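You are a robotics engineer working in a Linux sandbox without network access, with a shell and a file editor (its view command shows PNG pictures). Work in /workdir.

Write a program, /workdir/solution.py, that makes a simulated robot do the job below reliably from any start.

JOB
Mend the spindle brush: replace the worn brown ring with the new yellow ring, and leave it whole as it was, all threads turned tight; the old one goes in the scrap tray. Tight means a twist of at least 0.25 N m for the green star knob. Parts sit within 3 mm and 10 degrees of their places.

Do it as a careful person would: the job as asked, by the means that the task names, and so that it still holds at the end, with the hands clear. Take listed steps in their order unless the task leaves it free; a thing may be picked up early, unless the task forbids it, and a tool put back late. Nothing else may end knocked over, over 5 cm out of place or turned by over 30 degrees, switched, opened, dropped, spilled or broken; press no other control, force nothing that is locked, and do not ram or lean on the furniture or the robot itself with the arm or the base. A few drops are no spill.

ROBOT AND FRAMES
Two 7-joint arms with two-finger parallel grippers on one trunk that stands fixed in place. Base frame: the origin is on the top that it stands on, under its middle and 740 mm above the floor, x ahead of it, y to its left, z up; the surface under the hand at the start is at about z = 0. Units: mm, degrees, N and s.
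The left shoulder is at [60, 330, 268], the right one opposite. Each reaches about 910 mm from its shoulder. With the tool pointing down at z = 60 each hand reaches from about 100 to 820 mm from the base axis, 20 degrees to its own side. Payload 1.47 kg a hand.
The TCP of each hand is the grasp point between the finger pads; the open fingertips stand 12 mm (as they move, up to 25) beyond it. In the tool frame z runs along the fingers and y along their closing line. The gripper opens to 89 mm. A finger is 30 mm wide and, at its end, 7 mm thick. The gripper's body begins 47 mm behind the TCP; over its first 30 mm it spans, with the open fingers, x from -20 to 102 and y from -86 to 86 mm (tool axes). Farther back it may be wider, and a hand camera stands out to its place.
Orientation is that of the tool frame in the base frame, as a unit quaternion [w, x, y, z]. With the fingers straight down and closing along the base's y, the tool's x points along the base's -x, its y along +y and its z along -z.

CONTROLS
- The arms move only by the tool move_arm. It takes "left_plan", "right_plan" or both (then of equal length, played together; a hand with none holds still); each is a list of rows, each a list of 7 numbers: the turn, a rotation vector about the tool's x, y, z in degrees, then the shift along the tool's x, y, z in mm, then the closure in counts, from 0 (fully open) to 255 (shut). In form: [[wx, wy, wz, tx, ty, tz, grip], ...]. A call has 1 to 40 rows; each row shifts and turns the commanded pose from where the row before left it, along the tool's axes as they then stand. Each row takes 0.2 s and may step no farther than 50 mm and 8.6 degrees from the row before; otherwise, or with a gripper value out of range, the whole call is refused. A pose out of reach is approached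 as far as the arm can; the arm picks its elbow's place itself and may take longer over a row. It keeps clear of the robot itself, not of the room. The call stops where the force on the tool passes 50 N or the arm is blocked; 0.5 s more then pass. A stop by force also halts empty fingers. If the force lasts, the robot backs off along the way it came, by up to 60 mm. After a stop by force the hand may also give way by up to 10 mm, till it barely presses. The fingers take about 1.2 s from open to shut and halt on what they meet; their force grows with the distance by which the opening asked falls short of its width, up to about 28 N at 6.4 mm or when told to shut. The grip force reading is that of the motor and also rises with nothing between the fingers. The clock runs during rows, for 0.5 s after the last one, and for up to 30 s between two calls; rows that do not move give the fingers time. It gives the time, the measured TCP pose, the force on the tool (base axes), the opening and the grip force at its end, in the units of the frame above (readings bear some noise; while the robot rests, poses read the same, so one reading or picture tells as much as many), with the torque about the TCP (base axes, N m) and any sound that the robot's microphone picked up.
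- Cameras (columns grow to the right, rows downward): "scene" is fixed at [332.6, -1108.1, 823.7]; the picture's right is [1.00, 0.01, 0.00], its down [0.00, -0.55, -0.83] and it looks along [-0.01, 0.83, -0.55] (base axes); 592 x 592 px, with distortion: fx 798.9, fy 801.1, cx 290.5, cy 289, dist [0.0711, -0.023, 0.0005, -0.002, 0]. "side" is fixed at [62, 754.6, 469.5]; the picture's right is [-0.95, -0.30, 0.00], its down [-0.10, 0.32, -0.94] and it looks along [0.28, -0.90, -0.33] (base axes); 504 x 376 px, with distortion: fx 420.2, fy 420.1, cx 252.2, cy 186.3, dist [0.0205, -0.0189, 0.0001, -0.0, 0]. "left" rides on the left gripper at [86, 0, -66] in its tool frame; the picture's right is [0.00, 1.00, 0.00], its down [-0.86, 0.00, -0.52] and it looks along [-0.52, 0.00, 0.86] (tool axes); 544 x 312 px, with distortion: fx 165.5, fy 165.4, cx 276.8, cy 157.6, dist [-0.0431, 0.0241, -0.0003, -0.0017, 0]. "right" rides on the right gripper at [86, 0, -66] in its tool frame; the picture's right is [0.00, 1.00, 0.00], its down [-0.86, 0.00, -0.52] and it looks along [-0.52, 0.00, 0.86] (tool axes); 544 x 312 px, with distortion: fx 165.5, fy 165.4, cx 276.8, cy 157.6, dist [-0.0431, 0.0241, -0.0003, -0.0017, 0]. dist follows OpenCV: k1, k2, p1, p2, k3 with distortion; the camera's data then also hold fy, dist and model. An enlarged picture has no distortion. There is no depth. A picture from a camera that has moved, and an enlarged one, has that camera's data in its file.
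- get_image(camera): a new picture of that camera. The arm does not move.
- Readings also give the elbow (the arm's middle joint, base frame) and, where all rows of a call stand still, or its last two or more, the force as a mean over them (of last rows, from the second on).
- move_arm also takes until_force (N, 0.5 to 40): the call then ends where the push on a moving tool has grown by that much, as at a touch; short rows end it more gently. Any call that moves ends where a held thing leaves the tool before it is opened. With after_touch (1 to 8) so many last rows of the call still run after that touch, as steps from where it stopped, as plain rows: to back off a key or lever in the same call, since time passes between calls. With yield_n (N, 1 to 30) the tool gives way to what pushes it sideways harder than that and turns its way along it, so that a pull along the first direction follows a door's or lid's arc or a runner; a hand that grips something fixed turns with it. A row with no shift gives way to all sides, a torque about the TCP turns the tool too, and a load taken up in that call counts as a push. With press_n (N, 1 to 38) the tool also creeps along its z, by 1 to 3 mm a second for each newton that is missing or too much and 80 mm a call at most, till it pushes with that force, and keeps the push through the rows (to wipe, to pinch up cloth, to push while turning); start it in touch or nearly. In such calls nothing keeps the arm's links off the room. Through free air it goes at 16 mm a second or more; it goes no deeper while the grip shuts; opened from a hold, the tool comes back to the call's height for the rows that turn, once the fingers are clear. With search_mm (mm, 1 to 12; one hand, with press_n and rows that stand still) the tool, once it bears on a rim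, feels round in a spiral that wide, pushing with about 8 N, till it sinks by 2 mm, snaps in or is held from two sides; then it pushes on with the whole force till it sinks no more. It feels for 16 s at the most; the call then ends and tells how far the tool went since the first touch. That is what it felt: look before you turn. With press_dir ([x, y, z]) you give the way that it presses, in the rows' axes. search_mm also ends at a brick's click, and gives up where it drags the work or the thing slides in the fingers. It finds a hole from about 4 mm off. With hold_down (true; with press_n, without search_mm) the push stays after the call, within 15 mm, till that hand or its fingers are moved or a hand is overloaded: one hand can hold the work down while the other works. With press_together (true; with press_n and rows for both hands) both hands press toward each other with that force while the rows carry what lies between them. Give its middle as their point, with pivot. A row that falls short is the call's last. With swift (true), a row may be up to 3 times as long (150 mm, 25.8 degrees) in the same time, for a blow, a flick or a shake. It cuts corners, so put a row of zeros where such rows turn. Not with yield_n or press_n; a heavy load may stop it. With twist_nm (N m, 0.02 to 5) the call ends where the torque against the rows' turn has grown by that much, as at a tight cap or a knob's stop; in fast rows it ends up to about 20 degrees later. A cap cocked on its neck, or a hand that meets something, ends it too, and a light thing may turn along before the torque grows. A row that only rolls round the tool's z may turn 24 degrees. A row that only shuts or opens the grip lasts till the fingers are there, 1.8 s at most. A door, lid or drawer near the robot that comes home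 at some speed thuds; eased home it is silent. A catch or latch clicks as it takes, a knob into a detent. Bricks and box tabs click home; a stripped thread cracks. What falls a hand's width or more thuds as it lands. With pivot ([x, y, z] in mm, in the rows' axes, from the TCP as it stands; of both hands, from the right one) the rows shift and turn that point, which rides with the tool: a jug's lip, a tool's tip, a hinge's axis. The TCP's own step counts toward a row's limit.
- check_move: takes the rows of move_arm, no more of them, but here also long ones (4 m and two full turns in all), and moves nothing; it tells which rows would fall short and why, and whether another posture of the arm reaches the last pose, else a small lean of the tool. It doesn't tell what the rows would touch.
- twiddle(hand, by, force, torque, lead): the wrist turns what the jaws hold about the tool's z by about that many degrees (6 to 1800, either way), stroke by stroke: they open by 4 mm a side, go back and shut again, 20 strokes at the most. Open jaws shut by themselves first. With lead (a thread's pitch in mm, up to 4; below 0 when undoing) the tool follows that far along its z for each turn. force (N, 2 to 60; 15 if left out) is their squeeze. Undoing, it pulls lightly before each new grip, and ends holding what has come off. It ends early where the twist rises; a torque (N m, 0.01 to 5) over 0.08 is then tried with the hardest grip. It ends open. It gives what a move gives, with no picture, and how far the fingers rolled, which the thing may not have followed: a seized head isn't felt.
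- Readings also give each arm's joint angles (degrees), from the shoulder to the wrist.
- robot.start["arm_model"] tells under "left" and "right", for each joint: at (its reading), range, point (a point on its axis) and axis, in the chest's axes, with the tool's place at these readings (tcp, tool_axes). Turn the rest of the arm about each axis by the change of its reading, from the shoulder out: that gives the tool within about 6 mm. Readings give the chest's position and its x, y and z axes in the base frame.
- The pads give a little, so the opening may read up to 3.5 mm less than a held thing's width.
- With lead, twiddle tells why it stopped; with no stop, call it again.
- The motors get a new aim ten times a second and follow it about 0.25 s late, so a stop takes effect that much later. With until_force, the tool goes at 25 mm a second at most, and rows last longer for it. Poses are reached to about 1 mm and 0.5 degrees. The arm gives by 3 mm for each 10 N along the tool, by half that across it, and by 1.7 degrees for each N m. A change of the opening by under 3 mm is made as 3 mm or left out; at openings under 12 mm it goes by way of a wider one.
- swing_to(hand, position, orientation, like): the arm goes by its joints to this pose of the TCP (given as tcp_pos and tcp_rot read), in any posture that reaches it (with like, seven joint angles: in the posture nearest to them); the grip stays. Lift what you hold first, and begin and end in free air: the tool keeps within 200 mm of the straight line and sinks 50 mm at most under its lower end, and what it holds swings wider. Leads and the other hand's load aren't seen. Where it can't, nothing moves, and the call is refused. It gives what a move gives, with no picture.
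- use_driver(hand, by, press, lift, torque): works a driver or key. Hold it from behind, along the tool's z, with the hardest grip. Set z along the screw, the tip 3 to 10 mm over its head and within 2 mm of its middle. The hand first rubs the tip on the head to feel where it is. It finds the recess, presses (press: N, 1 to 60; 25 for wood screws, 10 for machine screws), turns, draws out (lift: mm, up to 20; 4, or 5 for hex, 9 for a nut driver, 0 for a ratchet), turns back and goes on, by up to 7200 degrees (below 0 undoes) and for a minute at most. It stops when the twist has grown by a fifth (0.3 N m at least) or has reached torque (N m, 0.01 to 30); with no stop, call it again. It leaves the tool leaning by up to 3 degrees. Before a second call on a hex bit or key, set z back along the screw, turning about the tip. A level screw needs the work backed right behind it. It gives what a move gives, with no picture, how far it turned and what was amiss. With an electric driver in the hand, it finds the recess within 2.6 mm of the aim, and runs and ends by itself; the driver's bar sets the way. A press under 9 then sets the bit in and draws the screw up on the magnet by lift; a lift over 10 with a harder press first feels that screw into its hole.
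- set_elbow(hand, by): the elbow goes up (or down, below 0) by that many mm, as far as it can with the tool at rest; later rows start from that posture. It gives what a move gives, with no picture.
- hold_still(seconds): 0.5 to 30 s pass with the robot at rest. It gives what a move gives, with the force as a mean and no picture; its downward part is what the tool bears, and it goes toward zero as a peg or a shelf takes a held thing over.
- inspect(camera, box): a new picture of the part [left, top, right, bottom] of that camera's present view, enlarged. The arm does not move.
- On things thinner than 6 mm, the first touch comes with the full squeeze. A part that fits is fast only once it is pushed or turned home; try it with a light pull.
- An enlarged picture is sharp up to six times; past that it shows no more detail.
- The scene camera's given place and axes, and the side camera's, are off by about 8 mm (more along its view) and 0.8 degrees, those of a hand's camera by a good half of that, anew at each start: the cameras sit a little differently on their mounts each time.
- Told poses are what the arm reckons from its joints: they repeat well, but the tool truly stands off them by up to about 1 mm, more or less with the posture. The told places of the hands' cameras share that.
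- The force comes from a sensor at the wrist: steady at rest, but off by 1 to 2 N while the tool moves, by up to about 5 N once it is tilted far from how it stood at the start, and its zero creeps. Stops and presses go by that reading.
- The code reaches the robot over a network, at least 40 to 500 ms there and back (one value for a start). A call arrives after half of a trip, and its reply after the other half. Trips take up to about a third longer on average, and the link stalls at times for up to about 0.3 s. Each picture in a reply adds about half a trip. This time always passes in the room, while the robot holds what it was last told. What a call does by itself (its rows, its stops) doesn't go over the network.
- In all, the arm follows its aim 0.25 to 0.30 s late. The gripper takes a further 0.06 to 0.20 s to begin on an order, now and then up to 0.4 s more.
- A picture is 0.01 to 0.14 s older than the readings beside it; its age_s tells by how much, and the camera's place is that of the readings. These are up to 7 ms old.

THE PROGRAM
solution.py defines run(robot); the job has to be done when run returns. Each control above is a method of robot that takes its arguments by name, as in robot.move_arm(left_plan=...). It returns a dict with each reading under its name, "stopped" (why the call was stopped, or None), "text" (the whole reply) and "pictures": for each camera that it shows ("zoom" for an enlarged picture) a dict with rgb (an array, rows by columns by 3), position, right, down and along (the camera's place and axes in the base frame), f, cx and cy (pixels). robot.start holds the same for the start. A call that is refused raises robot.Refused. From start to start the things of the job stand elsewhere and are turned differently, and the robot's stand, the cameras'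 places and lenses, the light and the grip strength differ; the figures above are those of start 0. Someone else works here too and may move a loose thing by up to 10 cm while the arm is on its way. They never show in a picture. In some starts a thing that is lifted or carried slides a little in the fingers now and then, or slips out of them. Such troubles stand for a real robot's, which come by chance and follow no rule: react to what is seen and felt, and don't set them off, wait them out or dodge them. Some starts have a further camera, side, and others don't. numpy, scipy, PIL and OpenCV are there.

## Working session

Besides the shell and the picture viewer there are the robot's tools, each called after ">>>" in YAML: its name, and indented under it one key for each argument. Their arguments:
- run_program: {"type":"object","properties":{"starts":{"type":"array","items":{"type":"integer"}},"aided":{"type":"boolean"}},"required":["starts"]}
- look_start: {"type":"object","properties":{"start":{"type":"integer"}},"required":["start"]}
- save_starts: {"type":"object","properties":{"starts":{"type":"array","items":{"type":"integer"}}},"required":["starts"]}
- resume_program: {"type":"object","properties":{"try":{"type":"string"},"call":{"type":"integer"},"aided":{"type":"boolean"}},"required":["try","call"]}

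Start 0 reads:
clock: 0.0
left_tcp_pos: [391.7, -4.2, 398.6]
left_tcp_rot: [0.0, 0.0, 1.0, 0.0]
left_force: [0.0, 0.0, 0.0]
left_moment: [0.0, 0.0, 0.0]
left_width: 88.9
left_finger_force: 0.0
left_joint angles: [42.4, 0.3, 2.8, 88.6, 0.0, 91.2, -134.8]
left_elbow: [98.0, 292.0, 561.2]
right_tcp_pos: [325.1, -329.2, 445.5]
right_tcp_rot: [0.001, 0.001, 1.0, 0.0]
right_force: [0.0, 0.0, 0.0]
right_moment: [0.0, 0.0, 0.0]
right_width: 88.9
right_finger_force: 0.1
right_joint angles: [80.1, -54.9, -32.6, 108.7, -30.1, 117.8, -135.2]
right_elbow: [51.2, -546.1, 473.0]
chest position: [-0.1, -0.1, 268.0]
chest axes: [[1.0, -0.0004, 0.0], [0.0004, 1.0, 0.0], [0.0, 0.0, 1.0]]
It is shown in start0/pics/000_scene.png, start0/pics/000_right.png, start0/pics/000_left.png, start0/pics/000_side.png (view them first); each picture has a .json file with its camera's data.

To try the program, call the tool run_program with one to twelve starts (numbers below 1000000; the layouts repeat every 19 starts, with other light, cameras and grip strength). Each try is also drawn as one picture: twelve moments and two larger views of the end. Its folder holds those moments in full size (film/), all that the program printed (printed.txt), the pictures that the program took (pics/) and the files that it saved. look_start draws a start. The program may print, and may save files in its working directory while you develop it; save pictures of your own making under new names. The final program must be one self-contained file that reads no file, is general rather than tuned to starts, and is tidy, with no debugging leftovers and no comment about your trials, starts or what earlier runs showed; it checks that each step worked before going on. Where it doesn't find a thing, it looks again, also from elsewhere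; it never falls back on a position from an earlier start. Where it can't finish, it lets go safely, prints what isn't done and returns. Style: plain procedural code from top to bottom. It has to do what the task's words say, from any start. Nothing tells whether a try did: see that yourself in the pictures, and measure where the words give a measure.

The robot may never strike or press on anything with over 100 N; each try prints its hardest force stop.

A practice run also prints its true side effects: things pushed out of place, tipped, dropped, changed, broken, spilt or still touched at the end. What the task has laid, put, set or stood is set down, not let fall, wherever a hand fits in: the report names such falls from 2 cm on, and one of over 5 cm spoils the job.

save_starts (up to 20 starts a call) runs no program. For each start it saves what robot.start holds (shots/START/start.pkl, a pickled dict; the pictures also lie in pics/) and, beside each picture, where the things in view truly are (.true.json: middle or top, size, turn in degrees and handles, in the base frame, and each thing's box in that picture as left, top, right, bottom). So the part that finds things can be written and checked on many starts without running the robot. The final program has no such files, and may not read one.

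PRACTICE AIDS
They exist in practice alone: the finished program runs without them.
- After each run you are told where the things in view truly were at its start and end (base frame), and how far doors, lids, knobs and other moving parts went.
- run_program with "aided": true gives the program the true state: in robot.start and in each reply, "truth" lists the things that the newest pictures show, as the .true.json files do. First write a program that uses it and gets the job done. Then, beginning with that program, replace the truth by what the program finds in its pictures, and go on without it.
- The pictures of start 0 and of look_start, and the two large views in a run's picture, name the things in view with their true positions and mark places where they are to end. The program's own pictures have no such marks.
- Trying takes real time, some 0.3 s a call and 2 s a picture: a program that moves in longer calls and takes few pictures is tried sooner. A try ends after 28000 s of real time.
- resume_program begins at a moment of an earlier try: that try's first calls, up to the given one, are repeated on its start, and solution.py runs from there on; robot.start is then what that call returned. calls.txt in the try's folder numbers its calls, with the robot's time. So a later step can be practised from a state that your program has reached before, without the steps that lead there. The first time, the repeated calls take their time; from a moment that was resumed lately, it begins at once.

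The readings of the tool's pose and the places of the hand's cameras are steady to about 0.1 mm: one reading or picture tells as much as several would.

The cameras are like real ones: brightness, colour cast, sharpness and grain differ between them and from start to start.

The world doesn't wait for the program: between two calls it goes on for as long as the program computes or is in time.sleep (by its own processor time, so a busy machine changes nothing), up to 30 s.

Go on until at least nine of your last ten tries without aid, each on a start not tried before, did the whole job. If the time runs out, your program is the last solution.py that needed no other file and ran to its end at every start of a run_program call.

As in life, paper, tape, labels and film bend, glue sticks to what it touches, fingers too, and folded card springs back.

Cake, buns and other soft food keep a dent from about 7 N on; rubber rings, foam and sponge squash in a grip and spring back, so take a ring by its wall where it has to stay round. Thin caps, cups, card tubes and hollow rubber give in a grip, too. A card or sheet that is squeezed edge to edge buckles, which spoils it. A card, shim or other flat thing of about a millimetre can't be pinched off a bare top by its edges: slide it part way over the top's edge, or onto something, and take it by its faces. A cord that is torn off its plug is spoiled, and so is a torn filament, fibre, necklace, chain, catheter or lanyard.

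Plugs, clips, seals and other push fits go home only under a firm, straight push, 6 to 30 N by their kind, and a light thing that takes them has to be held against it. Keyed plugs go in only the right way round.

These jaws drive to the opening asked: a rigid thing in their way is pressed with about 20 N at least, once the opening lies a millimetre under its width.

```bash
cd /workdir; ls -laR . | head -50; cat start0/pics/*.json; nproc; python3 -c "import cv2, numpy, scipy; print(cv2.__version__, numpy.__version__, scipy.__version__)"
```

```text
.:
total 16
drwxr-xr-x  4 agent agent 4096 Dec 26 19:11 .
drwxr-xr-x 22 root  root  4096 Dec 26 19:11 ..
drwxr-xr-x  2 agent agent 4096 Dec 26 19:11 pics
drwxr-xr-x  3 agent agent 4096 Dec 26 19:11 start0

./pics:
total 8
drwxr-xr-x 2 agent agent 4096 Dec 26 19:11 .
drwxr-xr-x 4 agent agent 4096 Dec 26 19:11 ..

./start0:
total 12
drwxr-xr-x 3 agent agent 4096 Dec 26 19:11 .
drwxr-xr-x 4 agent agent 4096 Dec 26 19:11 ..
drwxr-xr-x 2 agent agent 4096 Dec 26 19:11 pics

./start0/pics:
total 1192
drwxr-xr-x 2 agent agent   4096 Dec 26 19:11 .
drwxr-xr-x 3 agent agent   4096 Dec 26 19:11 ..
-rw-r--r-- 1 agent agent    266 Jan  1  1970 000_left.json
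-rw-r--r-- 1 agent agent 209615 Jan  1  1970 000_left.png
-rw-r--r-- 1 agent agent    274 Jan  1  1970 000_right.json
-rw-r--r-- 1 agent agent 207373 Jan  1  1970 000_right.png
-rw-r--r-- 1 agent agent    270 Jan  1  1970 000_scene.json
-rw-r--r-- 1 agent agent 470723 Jan  1  1970 000_scene.png
-rw-r--r-- 1 agent agent    270 Jan  1  1970 000_side.json
-rw-r--r-- 1 agent agent 301388 Jan  1  1970 000_side.png
{"position": [305.3, -4.5, 465.0], "right": [-0.0, 1.0, -0.0012], "down": [0.856, 0.0006, 0.517], "along": [0.517, -0.0011, -0.856], "f": 165.5, "cx": 276.8, "cy": 157.6, "fy": 165.4, "dist": [-0.0431, 0.0241, -0.0003, -0.0017, 0], "model": "radial", "age_s": 0.026}{"position": [239.3, -329.1, 511.8], "right": [0.0011, 1.0, -0.0013], "down": [0.8552, -0.0002, 0.5184], "along": [0.5184, -0.0016, -0.8552], "f": 165.5, "cx": 276.8, "cy": 157.6, "fy": 165.4, "dist": [-0.0431, 0.0241, -0.0003, -0.0017, 0], "model": "radial", "age_s": 0.03}{"position": [332.6, -1108.1, 823.7], "right": [1.0, 0.0082, 0.0], "down": [0.0045, -0.5523, -0.8337], "along": [-0.0068, 0.8336, -0.5523], "f": 798.9, "cx": 290.5, "cy": 289.0, "fy": 801.1, "dist": [0.0711, -0.023, 0.0005, -0.002, 0], "model": "radial", "age_s": 0.064}{"position": [62.0, 754.6, 469.5], "right": [-0.9541, -0.2996, 0.0], "down": [-0.0998, 0.3179, -0.9429], "along": [0.2825, -0.8995, -0.3332], "f": 420.2, "cx": 252.2, "cy": 186.3, "fy": 420.1, "dist": [0.0205, -0.0189, 0.0001, -0.0, 0], "model": "radial", "age_s": 0.08}2
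4.12.0 2.3.5 1.16.1
```

View /workdir/start0/pics/000_scene.png

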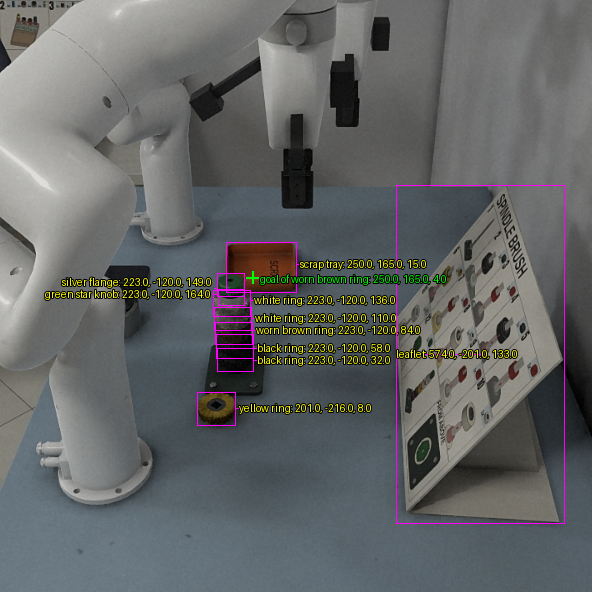

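View /workdir/start0/pics/000_right.png

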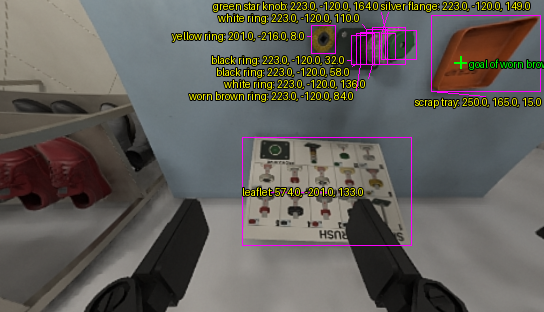

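View /workdir/start0/pics/000_left.png

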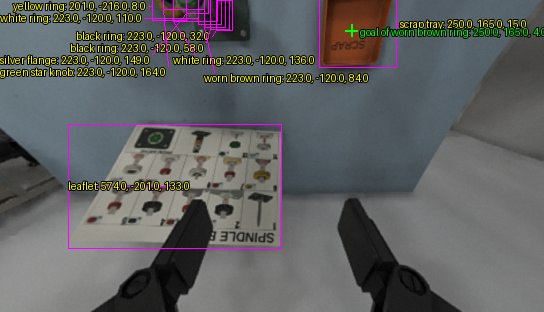

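View /workdir/start0/pics/000_side.png

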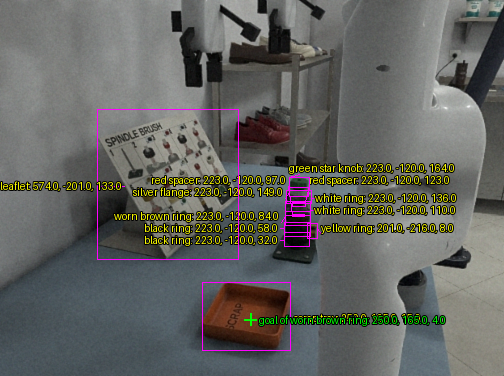

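>>> save_starts:
  starts: [0,1,2,3,4,5,6,7,8,9,10,11,12,13,14,15,16,17,18]

```text
shots/0: start.pkl, pics/000_scene.true.json, pics/000_right.true.json, pics/000_left.true.json, pics/000_side.true.json
shots/1: start.pkl, pics/000_scene.true.json, pics/000_right.true.json, pics/000_left.true.json, pics/000_side.true.json
shots/2: start.pkl, pics/000_scene.true.json, pics/000_right.true.json, pics/000_left.true.json, pics/000_side.true.json
shots/3: start.pkl, pics/000_scene.true.json, pics/000_right.true.json, pics/000_left.true.json, pics/000_side.true.json
shots/4: start.pkl, pics/000_scene.true.json, pics/000_right.true.json, pics/000_left.true.json, pics/000_side.true.json
shots/5: start.pkl, pics/000_scene.true.json, pics/000_right.true.json, pics/000_left.true.json, pics/000_side.true.json
shots/6: start.pkl, pics/000_scene.true.json, pics/000_right.true.json, pics/000_left.true.json, pics/000_side.true.json
shots/7: start.pkl, pics/000_scene.true.json, pics/000_right.true.json, pics/000_left.true.json, pics/000_side.true.json
shots/8: start.pkl, pics/000_scene.true.json, pics/000_right.true.json, pics/000_left.true.json, pics/000_side.true.json
shots/9: start.pkl, pics/000_scene.true.json, pics/000_right.true.json, pics/000_left.true.json, pics/000_side.true.json
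shots/10: start.pkl, pics/000_scene.true.json, pics/000_right.true.json, pics/000_left.true.json, pics/000_side.true.json
shots/11: start.pkl, pics/000_scene.true.json, pics/000_right.true.json, pics/000_left.true.json, pics/000_side.true.json
shots/12: start.pkl, pics/000_scene.true.json, pics/000_right.true.json, pics/000_left.true.json, pics/000_side.true.json
shots/13: start.pkl, pics/000_scene.true.json, pics/000_right.true.json, pics/000_left.true.json, pics/000_side.true.json
shots/14: start.pkl, pics/000_scene.true.json, pics/000_right.true.json, pics/000_left.true.json, pics/000_side.true.json
shots/15: start.pkl, pics/000_scene.true.json, pics/000_right.true.json, pics/000_left.true.json, pics/000_side.true.json
shots/16: start.pkl, pics/000_scene.true.json, pics/000_right.true.json, pics/000_left.true.json, pics/000_side.true.json
shots/17: start.pkl, pics/000_scene.true.json, pics/000_right.true.json, pics/000_left.true.json, pics/000_side.true.json
shots/18: start.pkl, pics/000_scene.true.json, pics/000_right.true.json, pics/000_left.true.json, pics/000_side.true.json
```

```bash
cd /workdir; ls shots/0 shots/0/pics; cat shots/0/pics/000_scene.true.json; echo; python3 -c "
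import pickle
d=pickle.load(open('shots/0/start.pkl','rb'))
for k,v in d.items():
    if k=='pictures':
        for c,p in v.items(): print(c,{a:(b if a!='rgb' else b.shape) for a,b in p.items()})
    else: print(k,repr(v))
"
```

```text
shots/0:
pics
start.pkl

shots/0/pics:
000_left.json
000_left.png
000_left.true.json
000_right.json
000_right.png
000_right.true.json
000_scene.json
000_scene.png
000_scene.true.json
000_side.json
000_side.png
000_side.true.json
{"time_s": 0.0, "things": [{"name": "black ring", "centre": [223.0, -120.0, 32.0], "size": [55.0, 55.0, 16.0], "yaw": -90.0, "tilt": 0, "foot_top_z": [24.0, 40.0], "box": [217, 348, 253, 371]}, {"name": "black ring", "centre": [223.0, -120.0, 58.0], "size": [55.0, 55.0, 16.0], "yaw": -90.0, "tilt": 0, "foot_top_z": [50.0, 66.0], "box": [216, 334, 253, 358]}, {"name": "yellow ring", "centre": [201.0, -216.0, 8.0], "size": [55.0, 55.0, 16.0], "yaw": -39.0, "tilt": 0, "foot_top_z": [0.0, 16.0], "box": [197, 392, 235, 425]}, {"name": "red spacer", "centre": [223.0, -120.0, 97.0], "size": [28.0, 28.0, 10.0], "yaw": -90.0, "tilt": 0, "foot_top_z": [92.0, 102.0]}, {"name": "white ring", "centre": [223.0, -120.0, 110.0], "size": [55.0, 55.0, 16.0], "yaw": -90.0, "tilt": 0, "foot_top_z": [102.0, 118.0], "box": [214, 307, 251, 330]}, {"name": "red spacer", "centre": [223.0, -120.0, 123.0], "size": [28.0, 28.0, 10.0], "yaw": -90.0, "tilt": 0, "foot_top_z": [118.0, 128.0]}, {"name": "white ring", "centre": [223.0, -120.0, 136.0], "size": [55.0, 55.0, 16.0], "yaw": -90.0, "tilt": 0, "foot_top_z": [128.0, 144.0], "box": [213, 290, 250, 316]}, {"name": "silver flange", "centre": [223.0, -120.0, 149.0], "size": [40.0, 40.0, 10.0], "yaw": -90.0, "tilt": 0, "foot_top_z": [144.0, 154.0], "box": [218, 289, 244, 305]}, {"name": "green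 star knob", "centre": [223.0, -120.0, 164.0], "size": [43.0, 38.0, 20.0], "yaw": -90.0, "tilt": 0, "foot_top_z": [154.0, 174.0], "box": [217, 273, 244, 296]}, {"name": "worn brown ring", "centre": [223.0, -120.0, 84.0], "size": [55.0, 55.0, 16.0], "yaw": -90.0, "tilt": 0, "foot_top_z": [76.0, 92.0], "box": [215, 322, 252, 344]}, {"name": "brush scrap", "top": [250.0, 165.0, 4.0], "size": [124.0, 124.0], "yaw": -87.0}, {"name": "leaflet", "centre": [574.0, -201.0, 133.0], "size": [420.0, 193.0, 265.0], "yaw": -94.0, "tilt": 0, "foot_top_z": [0.0, 265.0], "box": [396, 185, 564, 523]}, {"name": "scrap tray", "centre": [250.0, 165.0, 15.0], "size": [130.0, 130.0, 30.0], "yaw": -87.0, "tilt": 0, "foot_top_z": [0.0, 30.0], "box": [226, 242, 296, 292]}]}
stopped None
text 'clock: 0.0\nleft_tcp_pos: [391.7, -4.2, 398.6]\nleft_tcp_rot: [0.0, 0.0, 1.0, 0.0]\nleft_force: [0.0, 0.0, 0.0]\nleft_moment: [0.0, 0.0, 0.0]\nleft_width: 88.9\nleft_finger_force: 0.0\nleft_joint angles: [42.4, 0.3, 2.8, 88.6, 0.0, 91.2, -134.8]\nleft_elbow: [98.0, 292.0, 561.2]\nright_tcp_pos: [325.1, -329.2, 445.5]\nright_tcp_rot: [0.001, 0.001, 1.0, 0.0]\nright_force: [0.0, 0.0, 0.0]\nright_moment: [0.0, 0.0, 0.0]\nright_width: 88.9\nright_finger_force: 0.1\nright_joint angles: [80.1, -54.9, -32.6, 108.7, -30.1, 117.8, -135.2]\nright_elbow: [51.2, -546.1, 473.0]\nchest position: [-0.1, -0.1, 268.0]\nchest axes: [[1.0, -0.0004, 0.0], [0.0004, 1.0, 0.0], [0.0, 0.0, 1.0]]'
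clock 0.0
left_tcp_pos [391.7, -4.2, 398.6]
left_tcp_rot [0.0, 0.0, 1.0, 0.0]
left_force [0.0, 0.0, 0.0]
left_moment [0.0, 0.0, 0.0]
left_width 88.9
left_finger_force 0.0
left_joint angles [42.4, 0.3, 2.8, 88.6, 0.0, 91.2, -134.8]
left_elbow [98.0, 292.0, 561.2]
right_tcp_pos [325.1, -329.2, 445.5]
right_tcp_rot [0.001, 0.001, 1.0, 0.0]
right_force [0.0, 0.0, 0.0]
right_moment [0.0, 0.0, 0.0]
right_width 88.9
right_finger_force 0.1
right_joint angles [80.1, -54.9, -32.6, 108.7, -30.1, 117.8, -135.2]
right_elbow [51.2, -546.1, 473.0]
chest position [-0.1, -0.1, 268.0]
chest axes [[1.0, -0.0004, 0.0], [0.0004, 1.0, 0.0], [0.0, 0.0, 1.0]]
scene {'position': array([  332.6, -1108.1,   823.7]), 'right': array([1.    , 0.0082, 0.    ]), 'down': array([ 0.0045, -0.5523, -0.8337]), 'along': array([-0.0068,  0.8336, -0.5523]), 'f': 798.9, 'cx': 290.5, 'cy': 289.0, 'fy': 801.1, 'dist': array([ 0.0711, -0.023 ,  0.0005, -0.002 ,  0.    ]), 'model': 'radial', 'age_s': 0.064, 'rgb': (592, 592, 3)}
right {'position': array([ 239.3, -329.1,  511.8]), 'right': array([ 0.0011,  1.    , -0.0013]), 'down': array([ 8.552e-01, -2.000e-04,  5.184e-01]), 'along': array([ 0.5184, -0.0016, -0.8552]), 'f': 165.5, 'cx': 276.8, 'cy': 157.6, 'fy': 165.4, 'dist': array([-0.0431,  0.0241, -0.0003, -0.0017,  0.    ]), 'model': 'radial', 'age_s': 0.03, 'rgb': (312, 544, 3)}
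left {'position': array([305.3,  -4.5, 465. ]), 'right': array([-0.    ,  1.    , -0.0012]), 'down': array([8.56e-01, 6.00e-04, 5.17e-01]), 'along': array([ 0.517 , -0.0011, -0.856 ]), 'f': 165.5, 'cx': 276.8, 'cy': 157.6, 'fy': 165.4, 'dist': array([-0.0431,  0.0241, -0.0003, -0.0017,  0.    ]), 'model': 'radial', 'age_s': 0.026, 'rgb': (312, 544, 3)}
side {'position': array([ 62. , 754.6, 469.5]), 'right': array([-0.9541, -0.2996,  0.    ]), 'down': array([-0.0998,  0.3179, -0.9429]), 'along': array([ 0.2825, -0.8995, -0.3332]), 'f': 420.2, 'cx': 252.2, 'cy': 186.3, 'fy': 420.1, 'dist': array([ 0.0205, -0.0189,  0.0001, -0.    ,  0.    ]), 'model': 'radial', 'age_s': 0.08, 'rgb': (376, 504, 3)}
arm_model {'left': {'at': [42.4, 0.26, 2.81, 88.56, 0.0, 91.15, -134.81], 'range': [[-175.0, 175.0], [-116.0, 118.0], [-175.0, 175.0], [-3.0, 181.0], [-175.0, 175.0], [-95.0, 178.0], [-175.0, 175.0]], 'point': [[60.0, 330.0, 0.0], [60.0, 330.0, 0.0], [61.0, 329.1, 293.0], [97.9, 291.9, 292.8], [338.1, 50.0, 377.4], [338.1, 50.0, 377.4], [391.6, -4.0, 280.4]], 'axis': [[0.0, 0.0, -1.0], [0.6743, 0.7385, 0.0], [-0.0033, 0.003, -1.0], [0.7097, 0.7045, -0.0002], [-0.7044, 0.7096, -0.0207], [0.7097, 0.7045, -0.0002], [-0.0003, 0.0006, 1.0]], 'slides': [False, False, False, False, False, False, False], 'tcp': [391.7, -4.1, 130.6], 'tool_axes': [[-1.0, 0.0003, -0.0003], [0.0003, 1.0, -0.0006], [0.0003, -0.0006, -1.0]]}, 'right': {'at': [80.08, -54.87, -32.65, 108.69, -30.07, 117.84, -135.22], 'range': [[-175.0, 175.0], [-116.0, 118.0], [-175.0, 175.0], [-3.0, 181.0], [-175.0, 175.0], [-95.0, 178.0], [-175.0, 175.0]], 'point': [[60.0, -330.0, 0.0], [60.0, -330.0, 0.0], [18.7, -566.0, 168.6], [51.0, -545.9, 204.8], [270.9, -382.3, 424.4], [270.9, -382.3, 424.4], [325.1, -329.0, 327.5]],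 'axis': [[0.0, 0.0, 1.0], [-0.985, 0.1723, 0.0], [-0.141, -0.8056, 0.5755], [-0.7759, 0.4509, 0.4412], [0.6276, 0.6222, 0.4679], [-0.7033, 0.7108, -0.0018], [0.002, -0.0006, -1.0]], 'slides': [False, False, False, False, False, False, False], 'tcp': [325.4, -329.1, 177.7], 'tool_axes': [[-1.0, 0.0015, -0.002], [0.0015, 1.0, -0.0006], [0.002, -0.0006, -1.0]]}}
```

```bash
cd /workdir; cat > summ.py <<'E'
import json,glob,pickle,sys
for s in range(19):
    th={}
    for f in glob.glob(f'shots/{s}/pics/*.true.json'):
        for t in json.load(open(f))['things']:
            th[(t['name'],tuple(t.get('centre',t.get('top'))))]=t
    d=pickle.load(open(f'shots/{s}/start.pkl','rb'))
    print('START',s,list(d['pictures']),d['left_tcp_pos'],d['right_tcp_pos'],d['chest position'], d['pictures']['scene']['position'])
    for k,t in sorted(th.items(),key=lambda kv:(kv[0][1][0],kv[0][1][2])):
        print('   ',t['name'],k[1],t['size'],t['yaw'])
E
python3 summ.py
```

```text
START 0 ['scene', 'right', 'left', 'side'] [391.7, -4.2, 398.6] [325.1, -329.2, 445.5] [-0.1, -0.1, 268.0] [  332.6 -1108.1   823.7]
    yellow ring (201.0, -216.0, 8.0) [55.0, 55.0, 16.0] -39.0
    black ring (223.0, -120.0, 32.0) [55.0, 55.0, 16.0] -90.0
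    black ring (223.0, -120.0, 58.0) [55.0, 55.0, 16.0] -90.0
    worn brown ring (223.0, -120.0, 84.0) [55.0, 55.0, 16.0] -90.0
    red spacer (223.0, -120.0, 97.0) [28.0, 28.0, 10.0] -90.0
    white ring (223.0, -120.0, 110.0) [55.0, 55.0, 16.0] -90.0
    red spacer (223.0, -120.0, 123.0) [28.0, 28.0, 10.0] -90.0
    white ring (223.0, -120.0, 136.0) [55.0, 55.0, 16.0] -90.0
    silver flange (223.0, -120.0, 149.0) [40.0, 40.0, 10.0] -90.0
    green star knob (223.0, -120.0, 164.0) [43.0, 38.0, 20.0] -90.0
    brush scrap (250.0, 165.0, 4.0) [124.0, 124.0] -87.0
    scrap tray (250.0, 165.0, 15.0) [130.0, 130.0, 30.0] -87.0
    leaflet (574.0, -201.0, 133.0) [420.0, 193.0, 265.0] -94.0
START 1 ['scene', 'right', 'left', 'side'] [384.8, 72.7, 449.6] [338.3, -316.1, 396.2] [-0.1, 0.1, 268.2] [-295.2 -471.5  678.3]
    black ring (223.0, -120.0, 32.0) [55.0, 55.0, 16.0] -90.0
    black ring (223.0, -120.0, 58.0) [55.0, 55.0, 16.0] -90.0
    worn brown ring (223.0, -120.0, 84.0) [55.0, 55.0, 16.0] -90.0
    red spacer (223.0, -120.0, 97.0) [28.0, 28.0, 10.0] -90.0
    white ring (223.0, -120.0, 110.0) [55.0, 55.0, 16.0] -90.0
    red spacer (223.0, -120.0, 123.0) [28.0, 28.0, 10.0] -90.0
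    white ring (223.0, -120.0, 136.0) [55.0, 55.0, 16.0] -90.0
    silver flange (223.0, -120.0, 149.0) [40.0, 40.0, 10.0] -90.0
    green star knob (223.0, -120.0, 164.0) [43.0, 38.0, 20.0] -90.0
    brush scrap (250.0, 165.0, 4.0) [124.0, 124.0] -87.0
    yellow ring (259.0, -17.0, 8.0) [55.0, 55.0, 16.0] -35.0
    leaflet (556.0, -96.0, 133.0) [420.0, 193.0, 265.0] -100.0
START 2 ['scene', 'right', 'left', 'side'] [320.0, -20.5, 440.9] [414.2, -479.7, 349.4] [0.1, -0.1, 268.0] [-240.4  317.1  829.8]
    yellow ring (114.0, -225.0, 8.0) [55.0, 55.0, 16.0] 139.0
    black ring (223.0, -120.0, 32.0) [55.0, 55.0, 16.0] -90.0
    black ring (223.0, -120.0, 58.0) [55.0, 55.0, 16.0] -90.0
    worn brown ring (223.0, -120.0, 84.0) [55.0, 55.0, 16.0] -90.0
    white ring (223.0, -120.0, 110.0) [55.0, 55.0, 16.0] -90.0
    red spacer (223.0, -120.0, 123.0) [28.0, 28.0, 10.0] -90.0
    white ring (223.0, -120.0, 136.0) [55.0, 55.0, 16.0] -90.0
    silver flange (223.0, -120.0, 149.0) [40.0, 40.0, 10.0] -90.0
    green star knob (223.0, -120.0, 164.0) [43.0, 38.0, 20.0] -90.0
    brush scrap (250.0, 165.0, 4.0) [124.0, 124.0] -87.0
    leaflet (505.0, 7.0, 133.0) [420.0, 193.0, 265.0] -70.0
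START 3 ['scene', 'right', 'left', 'side'] [439.7, 490.8, 433.5] [317.7, 36.0, 415.6] [-0.1, -0.1, 268.1] [-191.3 -289.7  852.8]
    black ring (223.0, 130.0, 32.0) [55.0, 55.0, 16.0] -90.0
    black ring (223.0, 130.0, 58.0) [55.0, 55.0, 16.0] -90.0
    red spacer (223.0, 130.0, 71.0) [28.0, 28.0, 10.0] -90.0
    worn brown ring (223.0, 130.0, 84.0) [55.0, 55.0, 16.0] -90.0
    red spacer (223.0, 130.0, 97.0) [28.0, 28.0, 10.0] -90.0
    white ring (223.0, 130.0, 110.0) [55.0, 55.0, 16.0] -90.0
    red spacer (223.0, 130.0, 123.0) [28.0, 28.0, 10.0] -90.0
    white ring (223.0, 130.0, 136.0) [55.0, 55.0, 16.0] -90.0
    silver flange (223.0, 130.0, 149.0) [40.0, 40.0, 10.0] -90.0
    green star knob (223.0, 130.0, 164.0) [43.0, 38.0, 20.0] -90.0
    brush scrap (250.0, 415.0, 4.0) [124.0, 124.0] -87.0
    yellow ring (274.0, -61.0, 8.0) [55.0, 55.0, 16.0] 77.0
    leaflet (581.0, 30.0, 133.0) [420.0, 193.0, 265.0] -88.0
START 4 ['scene', 'right', 'left', 'side'] [344.9, 435.2, 358.8] [434.0, -330.3, 359.4] [-0.1, 0.0, 268.0] [-217.9 -612.3  728.9]
    black ring (173.0, 130.0, 32.0) [55.0, 55.0, 16.0] -90.0
    red spacer (173.0, 130.0, 45.0) [28.0, 28.0, 10.0] -90.0
    black ring (173.0, 130.0, 58.0) [55.0, 55.0, 16.0] -90.0
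    red spacer (173.0, 130.0, 71.0) [28.0, 28.0, 10.0] -90.0
    worn brown ring (173.0, 130.0, 84.0) [55.0, 55.0, 16.0] -90.0
    red spacer (173.0, 130.0, 97.0) [28.0, 28.0, 10.0] -90.0
    white ring (173.0, 130.0, 110.0) [55.0, 55.0, 16.0] -90.0
    red spacer (173.0, 130.0, 123.0) [28.0, 28.0, 10.0] -90.0
    white ring (173.0, 130.0, 136.0) [55.0, 55.0, 16.0] -90.0
    silver flange (173.0, 130.0, 149.0) [40.0, 40.0, 10.0] -90.0
    green star knob (173.0, 130.0, 164.0) [43.0, 38.0, 20.0] -90.0
    brush scrap (200.0, 415.0, 4.0) [124.0, 124.0] -87.0
    scrap tray (200.0, 415.0, 15.0) [130.0, 130.0, 30.0] -87.0
    yellow ring (236.0, 42.0, 8.0) [55.0, 55.0, 16.0] 146.0
START 5 ['scene', 'right', 'left', 'side'] [347.1, 486.7, 432.7] [319.3, 30.9, 368.9] [-0.0, -0.0, 267.9] [-659.3 -462.1 1235.2]
    yellow ring (83.0, 137.0, 8.0) [55.0, 55.0, 16.0] -30.0
    black ring (223.0, 180.0, 32.0) [55.0, 55.0, 16.0] -90.0
    black ring (223.0, 180.0, 58.0) [55.0, 55.0, 16.0] -90.0
    worn brown ring (223.0, 180.0, 84.0) [55.0, 55.0, 16.0] -90.0
    red spacer (223.0, 180.0, 97.0) [28.0, 28.0, 10.0] -90.0
    white ring (223.0, 180.0, 110.0) [55.0, 55.0, 16.0] -90.0
    red spacer (223.0, 180.0, 123.0) [28.0, 28.0, 10.0] -90.0
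    white ring (223.0, 180.0, 136.0) [55.0, 55.0, 16.0] -90.0
    silver flange (223.0, 180.0, 149.0) [40.0, 40.0, 10.0] -90.0
    green star knob (223.0, 180.0, 164.0) [43.0, 38.0, 20.0] -90.0
    brush scrap (250.0, 465.0, 4.0) [124.0, 124.0] -87.0
    scrap tray (250.0, 465.0, 15.0) [130.0, 130.0, 30.0] -87.0
    leaflet (567.0, 202.0, 133.0) [420.0, 193.0, 265.0] -107.0
START 6 ['scene', 'right', 'left', 'side'] [364.7, 465.9, 363.4] [319.9, 24.0, 405.6] [0.1, -0.1, 267.9] [ 470.5 -818.3  811.5]
    yellow ring (56.0, 108.0, 8.0) [55.0, 55.0, 16.0] 105.0
    black ring (223.0, 180.0, 32.0) [55.0, 55.0, 16.0] -90.0
    black ring (223.0, 180.0, 58.0) [55.0, 55.0, 16.0] -90.0
    worn brown ring (223.0, 180.0, 84.0) [55.0, 55.0, 16.0] -90.0
    white ring (223.0, 180.0, 110.0) [55.0, 55.0, 16.0] -90.0
    white ring (223.0, 180.0, 136.0) [55.0, 55.0, 16.0] -90.0
    silver flange (223.0, 180.0, 149.0) [40.0, 40.0, 10.0] -90.0
    green star knob (223.0, 180.0, 164.0) [43.0, 38.0, 20.0] -90.0
    brush scrap (250.0, 465.0, 4.0) [124.0, 124.0] -87.0
    scrap tray (250.0, 465.0, 15.0) [130.0, 130.0, 30.0] -87.0
    leaflet (484.0, 70.0, 133.0) [420.0, 193.0, 265.0] -80.0
START 7 ['scene', 'right', 'left', 'side'] [420.9, 468.1, 394.3] [388.0, 54.7, 329.0] [-0.0, 0.1, 268.1] [-278.    33.6  808.9]
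    yellow ring (5.0, 213.0, 8.0) [55.0, 55.0, 16.0] 122.0
    black ring (214.0, 182.0, 32.0) [55.0, 55.0, 16.0] -135.0
    black ring (214.0, 182.0, 58.0) [55.0, 55.0, 16.0] -135.0
    worn brown ring (214.0, 182.0, 84.0) [55.0, 55.0, 16.0] -135.0
    white ring (214.0, 182.0, 110.0) [55.0, 55.0, 16.0] -135.0
    white ring (214.0, 182.0, 136.0) [55.0, 55.0, 16.0] -135.0
    silver flange (214.0, 182.0, 149.0) [40.0, 40.0, 10.0] -135.0
    green star knob (214.0, 182.0, 164.0) [43.0, 38.0, 20.0] -135.0
    brush scrap (435.0, 364.0, 4.0) [124.0, 124.0] -132.0
    scrap tray (435.0, 364.0, 15.0) [130.0, 130.0, 30.0] -132.0
    leaflet (437.0, 10.0, 133.0) [420.0, 193.0, 265.0] -133.0
START 8 ['scene', 'right', 'left', 'side'] [318.8, 25.8, 386.7] [343.5, -309.9, 369.3] [0.0, -0.0, 268.1] [331.5 500.8 861.1]
    black ring (223.0, -120.0, 32.0) [55.0, 55.0, 16.0] -90.0
    black ring (223.0, -120.0, 58.0) [55.0, 55.0, 16.0] -90.0
    worn brown ring (223.0, -120.0, 84.0) [55.0, 55.0, 16.0] -90.0
    red spacer (223.0, -120.0, 97.0) [28.0, 28.0, 10.0] -90.0
    white ring (223.0, -120.0, 110.0) [55.0, 55.0, 16.0] -90.0
    red spacer (223.0, -120.0, 123.0) [28.0, 28.0, 10.0] -90.0
    white ring (223.0, -120.0, 136.0) [55.0, 55.0, 16.0] -90.0
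    silver flange (223.0, -120.0, 149.0) [40.0, 40.0, 10.0] -90.0
    green star knob (223.0, -120.0, 164.0) [43.0, 38.0, 20.0] -90.0
    yellow ring (224.0, -245.0, 8.0) [55.0, 55.0, 16.0] 175.0
    brush scrap (250.0, 165.0, 4.0) [124.0, 124.0] -87.0
    scrap tray (250.0, 165.0, 15.0) [130.0, 130.0, 30.0] -87.0
    leaflet (543.0, -142.0, 133.0) [420.0, 193.0, 265.0] -90.0
START 9 ['scene', 'right', 'left', 'side'] [397.2, 497.4, 408.8] [319.1, 33.2, 412.3] [0.1, -0.1, 268.0] [-214.8 -305.   776. ]
    yellow ring (68.0, 80.0, 8.0) [55.0, 55.0, 16.0] 96.0
    black ring (173.0, 230.0, 32.0) [55.0, 55.0, 16.0] -90.0
    black ring (173.0, 230.0, 58.0) [55.0, 55.0, 16.0] -90.0
    worn brown ring (173.0, 230.0, 84.0) [55.0, 55.0, 16.0] -90.0
    white ring (173.0, 230.0, 110.0) [55.0, 55.0, 16.0] -90.0
    red spacer (173.0, 230.0, 123.0) [28.0, 28.0, 10.0] -90.0
    white ring (173.0, 230.0, 136.0) [55.0, 55.0, 16.0] -90.0
    silver flange (173.0, 230.0, 149.0) [40.0, 40.0, 10.0] -90.0
    green star knob (173.0, 230.0, 164.0) [43.0, 38.0, 20.0] -90.0
    brush scrap (200.0, 515.0, 4.0) [124.0, 124.0] -87.0
    scrap tray (200.0, 515.0, 15.0) [130.0, 130.0, 30.0] -87.0
    leaflet (535.0, 117.0, 133.0) [420.0, 193.0, 265.0] -89.0
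START 10 ['scene', 'right', 'left', 'side'] [381.4, 262.1, 385.5] [379.0, -98.1, 422.9] [0.0, -0.1, 268.0] [-473.   673.5  957.6]
    yellow ring (152.0, -139.0, 8.0) [55.0, 55.0, 16.0] 95.0
    black ring (223.0, 30.0, 32.0) [55.0, 55.0, 16.0] -90.0
    black ring (223.0, 30.0, 58.0) [55.0, 55.0, 16.0] -90.0
    worn brown ring (223.0, 30.0, 84.0) [55.0, 55.0, 16.0] -90.0
    white ring (223.0, 30.0, 110.0) [55.0, 55.0, 16.0] -90.0
    white ring (223.0, 30.0, 136.0) [55.0, 55.0, 16.0] -90.0
    silver flange (223.0, 30.0, 149.0) [40.0, 40.0, 10.0] -90.0
    green star knob (223.0, 30.0, 164.0) [43.0, 38.0, 20.0] -90.0
    brush scrap (250.0, 315.0, 4.0) [124.0, 124.0] -87.0
    scrap tray (250.0, 315.0, 15.0) [130.0, 130.0, 30.0] -87.0
    leaflet (585.0, 125.0, 133.0) [420.0, 193.0, 265.0] -86.0
START 11 ['scene', 'right', 'left', 'side'] [387.3, 414.1, 436.4] [391.6, -3.8, 440.4] [-0.2, 0.1, 267.9] [-642.7 -861.7 1222.4]
    yellow ring (122.0, -191.0, 8.0) [55.0, 55.0, 16.0] -108.0
    black ring (223.0, 80.0, 32.0) [55.0, 55.0, 16.0] -90.0
    red spacer (223.0, 80.0, 45.0) [28.0, 28.0, 10.0] -90.0
    black ring (223.0, 80.0, 58.0) [55.0, 55.0, 16.0] -90.0
    worn brown ring (223.0, 80.0, 84.0) [55.0, 55.0, 16.0] -90.0
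    red spacer (223.0, 80.0, 97.0) [28.0, 28.0, 10.0] -90.0
    white ring (223.0, 80.0, 110.0) [55.0, 55.0, 16.0] -90.0
    red spacer (223.0, 80.0, 123.0) [28.0, 28.0, 10.0] -90.0
    white ring (223.0, 80.0, 136.0) [55.0, 55.0, 16.0] -90.0
    silver flange (223.0, 80.0, 149.0) [40.0, 40.0, 10.0] -90.0
    green star knob (223.0, 80.0, 164.0) [43.0, 38.0, 20.0] -90.0
    brush scrap (250.0, 365.0, 4.0) [124.0, 124.0] -87.0
    leaflet (498.0, -34.0, 133.0) [420.0, 193.0, 265.0] -87.0
START 12 ['scene', 'right', 'left', 'side'] [306.6, 347.2, 435.8] [318.2, 37.7, 394.2] [-0.1, 0.2, 267.9] [220.5 902.2 619.1]
    black ring (223.0, 80.0, 32.0) [55.0, 55.0, 16.0] -90.0
    black ring (223.0, 80.0, 58.0) [55.0, 55.0, 16.0] -90.0
    worn brown ring (223.0, 80.0, 84.0) [55.0, 55.0, 16.0] -90.0
    white ring (223.0, 80.0, 110.0) [55.0, 55.0, 16.0] -90.0
    white ring (223.0, 80.0, 136.0) [55.0, 55.0, 16.0] -90.0
    silver flange (223.0, 80.0, 149.0) [40.0, 40.0, 10.0] -90.0
    green star knob (223.0, 80.0, 164.0) [43.0, 38.0, 20.0] -90.0
    brush scrap (250.0, 365.0, 4.0) [124.0, 124.0] -87.0
    scrap tray (250.0, 365.0, 15.0) [130.0, 130.0, 30.0] -87.0
    yellow ring (378.0, 14.0, 8.0) [55.0, 55.0, 16.0] 179.0
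    leaflet (575.0, 97.0, 133.0) [420.0, 193.0, 265.0] -104.0
START 13 ['scene', 'right', 'left', 'side'] [186.4, 710.1, 448.6] [316.9, 45.4, 419.3] [0.2, -0.0, 267.9] [542.8 927.9 830.4]
    yellow ring (79.0, 93.0, 8.0) [55.0, 55.0, 16.0] 31.0
    black ring (285.0, 252.0, 32.0) [55.0, 55.0, 16.0] -135.0
    black ring (285.0, 252.0, 58.0) [55.0, 55.0, 16.0] -135.0
    worn brown ring (285.0, 252.0, 84.0) [55.0, 55.0, 16.0] -135.0
    white ring (285.0, 252.0, 110.0) [55.0, 55.0, 16.0] -135.0
    white ring (285.0, 252.0, 136.0) [55.0, 55.0, 16.0] -135.0
    silver flange (285.0, 252.0, 149.0) [40.0, 40.0, 10.0] -135.0
    green star knob (285.0, 252.0, 164.0) [43.0, 38.0, 20.0] -135.0
    leaflet (395.0, 37.0, 133.0) [420.0, 193.0, 265.0] -138.0
    brush scrap (506.0, 435.0, 4.0) [124.0, 124.0] -132.0
START 14 ['scene', 'right', 'left', 'side'] [360.3, 535.6, 445.9] [456.0, 78.8, 368.1] [0.1, -0.2, 267.9] [558.5 922.2 660.8]
    yellow ring (71.0, 178.0, 8.0) [55.0, 55.0, 16.0] -21.0
    black ring (223.0, 180.0, 32.0) [55.0, 55.0, 16.0] -90.0
    black ring (223.0, 180.0, 58.0) [55.0, 55.0, 16.0] -90.0
    worn brown ring (223.0, 180.0, 84.0) [55.0, 55.0, 16.0] -90.0
    white ring (223.0, 180.0, 110.0) [55.0, 55.0, 16.0] -90.0
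    white ring (223.0, 180.0, 136.0) [55.0, 55.0, 16.0] -90.0
    silver flange (223.0, 180.0, 149.0) [40.0, 40.0, 10.0] -90.0
    green star knob (223.0, 180.0, 164.0) [43.0, 38.0, 20.0] -90.0
    brush scrap (250.0, 465.0, 4.0) [124.0, 124.0] -87.0
    leaflet (523.0, 103.0, 133.0) [420.0, 193.0, 265.0] -73.0
START 15 ['scene', 'right', 'left', 'side'] [362.5, 448.7, 353.9] [388.9, 47.1, 357.4] [-0.0, -0.0, 268.0] [ 375.1 1431.2  408.3]
    black ring (173.0, 180.0, 32.0) [55.0, 55.0, 16.0] -90.0
    red spacer (173.0, 180.0, 45.0) [28.0, 28.0, 10.0] -90.0
    black ring (173.0, 180.0, 58.0) [55.0, 55.0, 16.0] -90.0
    red spacer (173.0, 180.0, 71.0) [28.0, 28.0, 10.0] -90.0
    worn brown ring (173.0, 180.0, 84.0) [55.0, 55.0, 16.0] -90.0
    red spacer (173.0, 180.0, 97.0) [28.0, 28.0, 10.0] -90.0
    white ring (173.0, 180.0, 110.0) [55.0, 55.0, 16.0] -90.0
    red spacer (173.0, 180.0, 123.0) [28.0, 28.0, 10.0] -90.0
    white ring (173.0, 180.0, 136.0) [55.0, 55.0, 16.0] -90.0
    silver flange (173.0, 180.0, 149.0) [40.0, 40.0, 10.0] -90.0
    green star knob (173.0, 180.0, 164.0) [43.0, 38.0, 20.0] -90.0
    brush scrap (200.0, 465.0, 4.0) [124.0, 124.0] -87.0
    scrap tray (200.0, 465.0, 15.0) [130.0, 130.0, 30.0] -87.0
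    yellow ring (207.0, 65.0, 8.0) [55.0, 55.0, 16.0] -177.0
    leaflet (557.0, 237.0, 133.0) [420.0, 193.0, 265.0] -89.0
START 16 ['scene', 'right', 'left', 'side'] [425.4, 364.6, 367.4] [389.6, -41.4, 455.2] [-0.1, -0.1, 267.9] [ 503.1 -740.2 1139.3]
    black ring (223.0, 80.0, 32.0) [55.0, 55.0, 16.0] -90.0
    black ring (223.0, 80.0, 58.0) [55.0, 55.0, 16.0] -90.0
    worn brown ring (223.0, 80.0, 84.0) [55.0, 55.0, 16.0] -90.0
    red spacer (223.0, 80.0, 97.0) [28.0, 28.0, 10.0] -90.0
    white ring (223.0, 80.0, 110.0) [55.0, 55.0, 16.0] -90.0
    red spacer (223.0, 80.0, 123.0) [28.0, 28.0, 10.0] -90.0
    white ring (223.0, 80.0, 136.0) [55.0, 55.0, 16.0] -90.0
    silver flange (223.0, 80.0, 149.0) [40.0, 40.0, 10.0] -90.0
    green star knob (223.0, 80.0, 164.0) [43.0, 38.0, 20.0] -90.0
    yellow ring (232.0, -274.0, 8.0) [55.0, 55.0, 16.0] 52.0
    brush scrap (250.0, 365.0, 4.0) [124.0, 124.0] -87.0
    scrap tray (250.0, 365.0, 15.0) [130.0, 130.0, 30.0] -87.0
    leaflet (544.0, 184.0, 133.0) [420.0, 193.0, 265.0] -98.0
START 17 ['scene', 'right', 'left', 'side'] [332.2, 208.1, 416.7] [378.3, -100.8, 361.9] [0.0, 0.2, 268.0] [ -29.4 1244.1  408.9]
    black ring (223.0, 30.0, 32.0) [55.0, 55.0, 16.0] -90.0
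    red spacer (223.0, 30.0, 45.0) [28.0, 28.0, 10.0] -90.0
    black ring (223.0, 30.0, 58.0) [55.0, 55.0, 16.0] -90.0
    red spacer (223.0, 30.0, 71.0) [28.0, 28.0, 10.0] -90.0
    worn brown ring (223.0, 30.0, 84.0) [55.0, 55.0, 16.0] -90.0
    red spacer (223.0, 30.0, 97.0) [28.0, 28.0, 10.0] -90.0
    white ring (223.0, 30.0, 110.0) [55.0, 55.0, 16.0] -90.0
    red spacer (223.0, 30.0, 123.0) [28.0, 28.0, 10.0] -90.0
    white ring (223.0, 30.0, 136.0) [55.0, 55.0, 16.0] -90.0
    silver flange (223.0, 30.0, 149.0) [40.0, 40.0, 10.0] -90.0
    green star knob (223.0, 30.0, 164.0) [43.0, 38.0, 20.0] -90.0
    brush scrap (250.0, 315.0, 4.0) [124.0, 124.0] -87.0
    scrap tray (250.0, 315.0, 15.0) [130.0, 130.0, 30.0] -87.0
    yellow ring (305.0, -133.0, 8.0) [55.0, 55.0, 16.0] -106.0
    leaflet (489.0, 36.0, 133.0) [420.0, 193.0, 265.0] -86.0
START 18 ['scene', 'right', 'left', 'side'] [288.0, 425.8, 438.8] [319.1, 32.4, 426.7] [-0.2, 0.2, 268.0] [-216.5 -356.1  630.7]
    black ring (223.0, 130.0, 32.0) [55.0, 55.0, 16.0] -90.0
    black ring (223.0, 130.0, 58.0) [55.0, 55.0, 16.0] -90.0
    worn brown ring (223.0, 130.0, 84.0) [55.0, 55.0, 16.0] -90.0
    white ring (223.0, 130.0, 110.0) [55.0, 55.0, 16.0] -90.0
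    red spacer (223.0, 130.0, 123.0) [28.0, 28.0, 10.0] -90.0
    white ring (223.0, 130.0, 136.0) [55.0, 55.0, 16.0] -90.0
    silver flange (223.0, 130.0, 149.0) [40.0, 40.0, 10.0] -90.0
    green star knob (223.0, 130.0, 164.0) [43.0, 38.0, 20.0] -90.0
    brush scrap (250.0, 415.0, 4.0) [124.0, 124.0] -87.0
    yellow ring (250.0, -26.0, 8.0) [55.0, 55.0, 16.0] 57.0
    scrap tray (250.0, 415.0, 15.0) [130.0, 130.0, 30.0] -87.0
    leaflet (508.0, 230.0, 133.0) [420.0, 193.0, 265.0] -104.0
```

```bash
cd /workdir; python3 -c "
from PIL import Image
ims=[Image.open(f'shots/{s}/pics/000_scene.png') for s in range(19)]
print([i.size for i in ims])
for k in range(0,19,6):
    W=Image.new('RGB',(592*3,592*2))
    for j,im in enumerate(ims[k:k+6]): W.paste(im,((j%3)*592,(j//3)*592))
    W.save(f'/tmp/m{k}.png')
"
```

```text
[(592, 592), (592, 592), (592, 592), (592, 592), (592, 592), (592, 592), (592, 592), (592, 592), (592, 592), (592, 592), (592, 592), (592, 592), (592, 592), (592, 592), (592, 592), (592, 592), (592, 592), (592, 592), (592, 592)]
```

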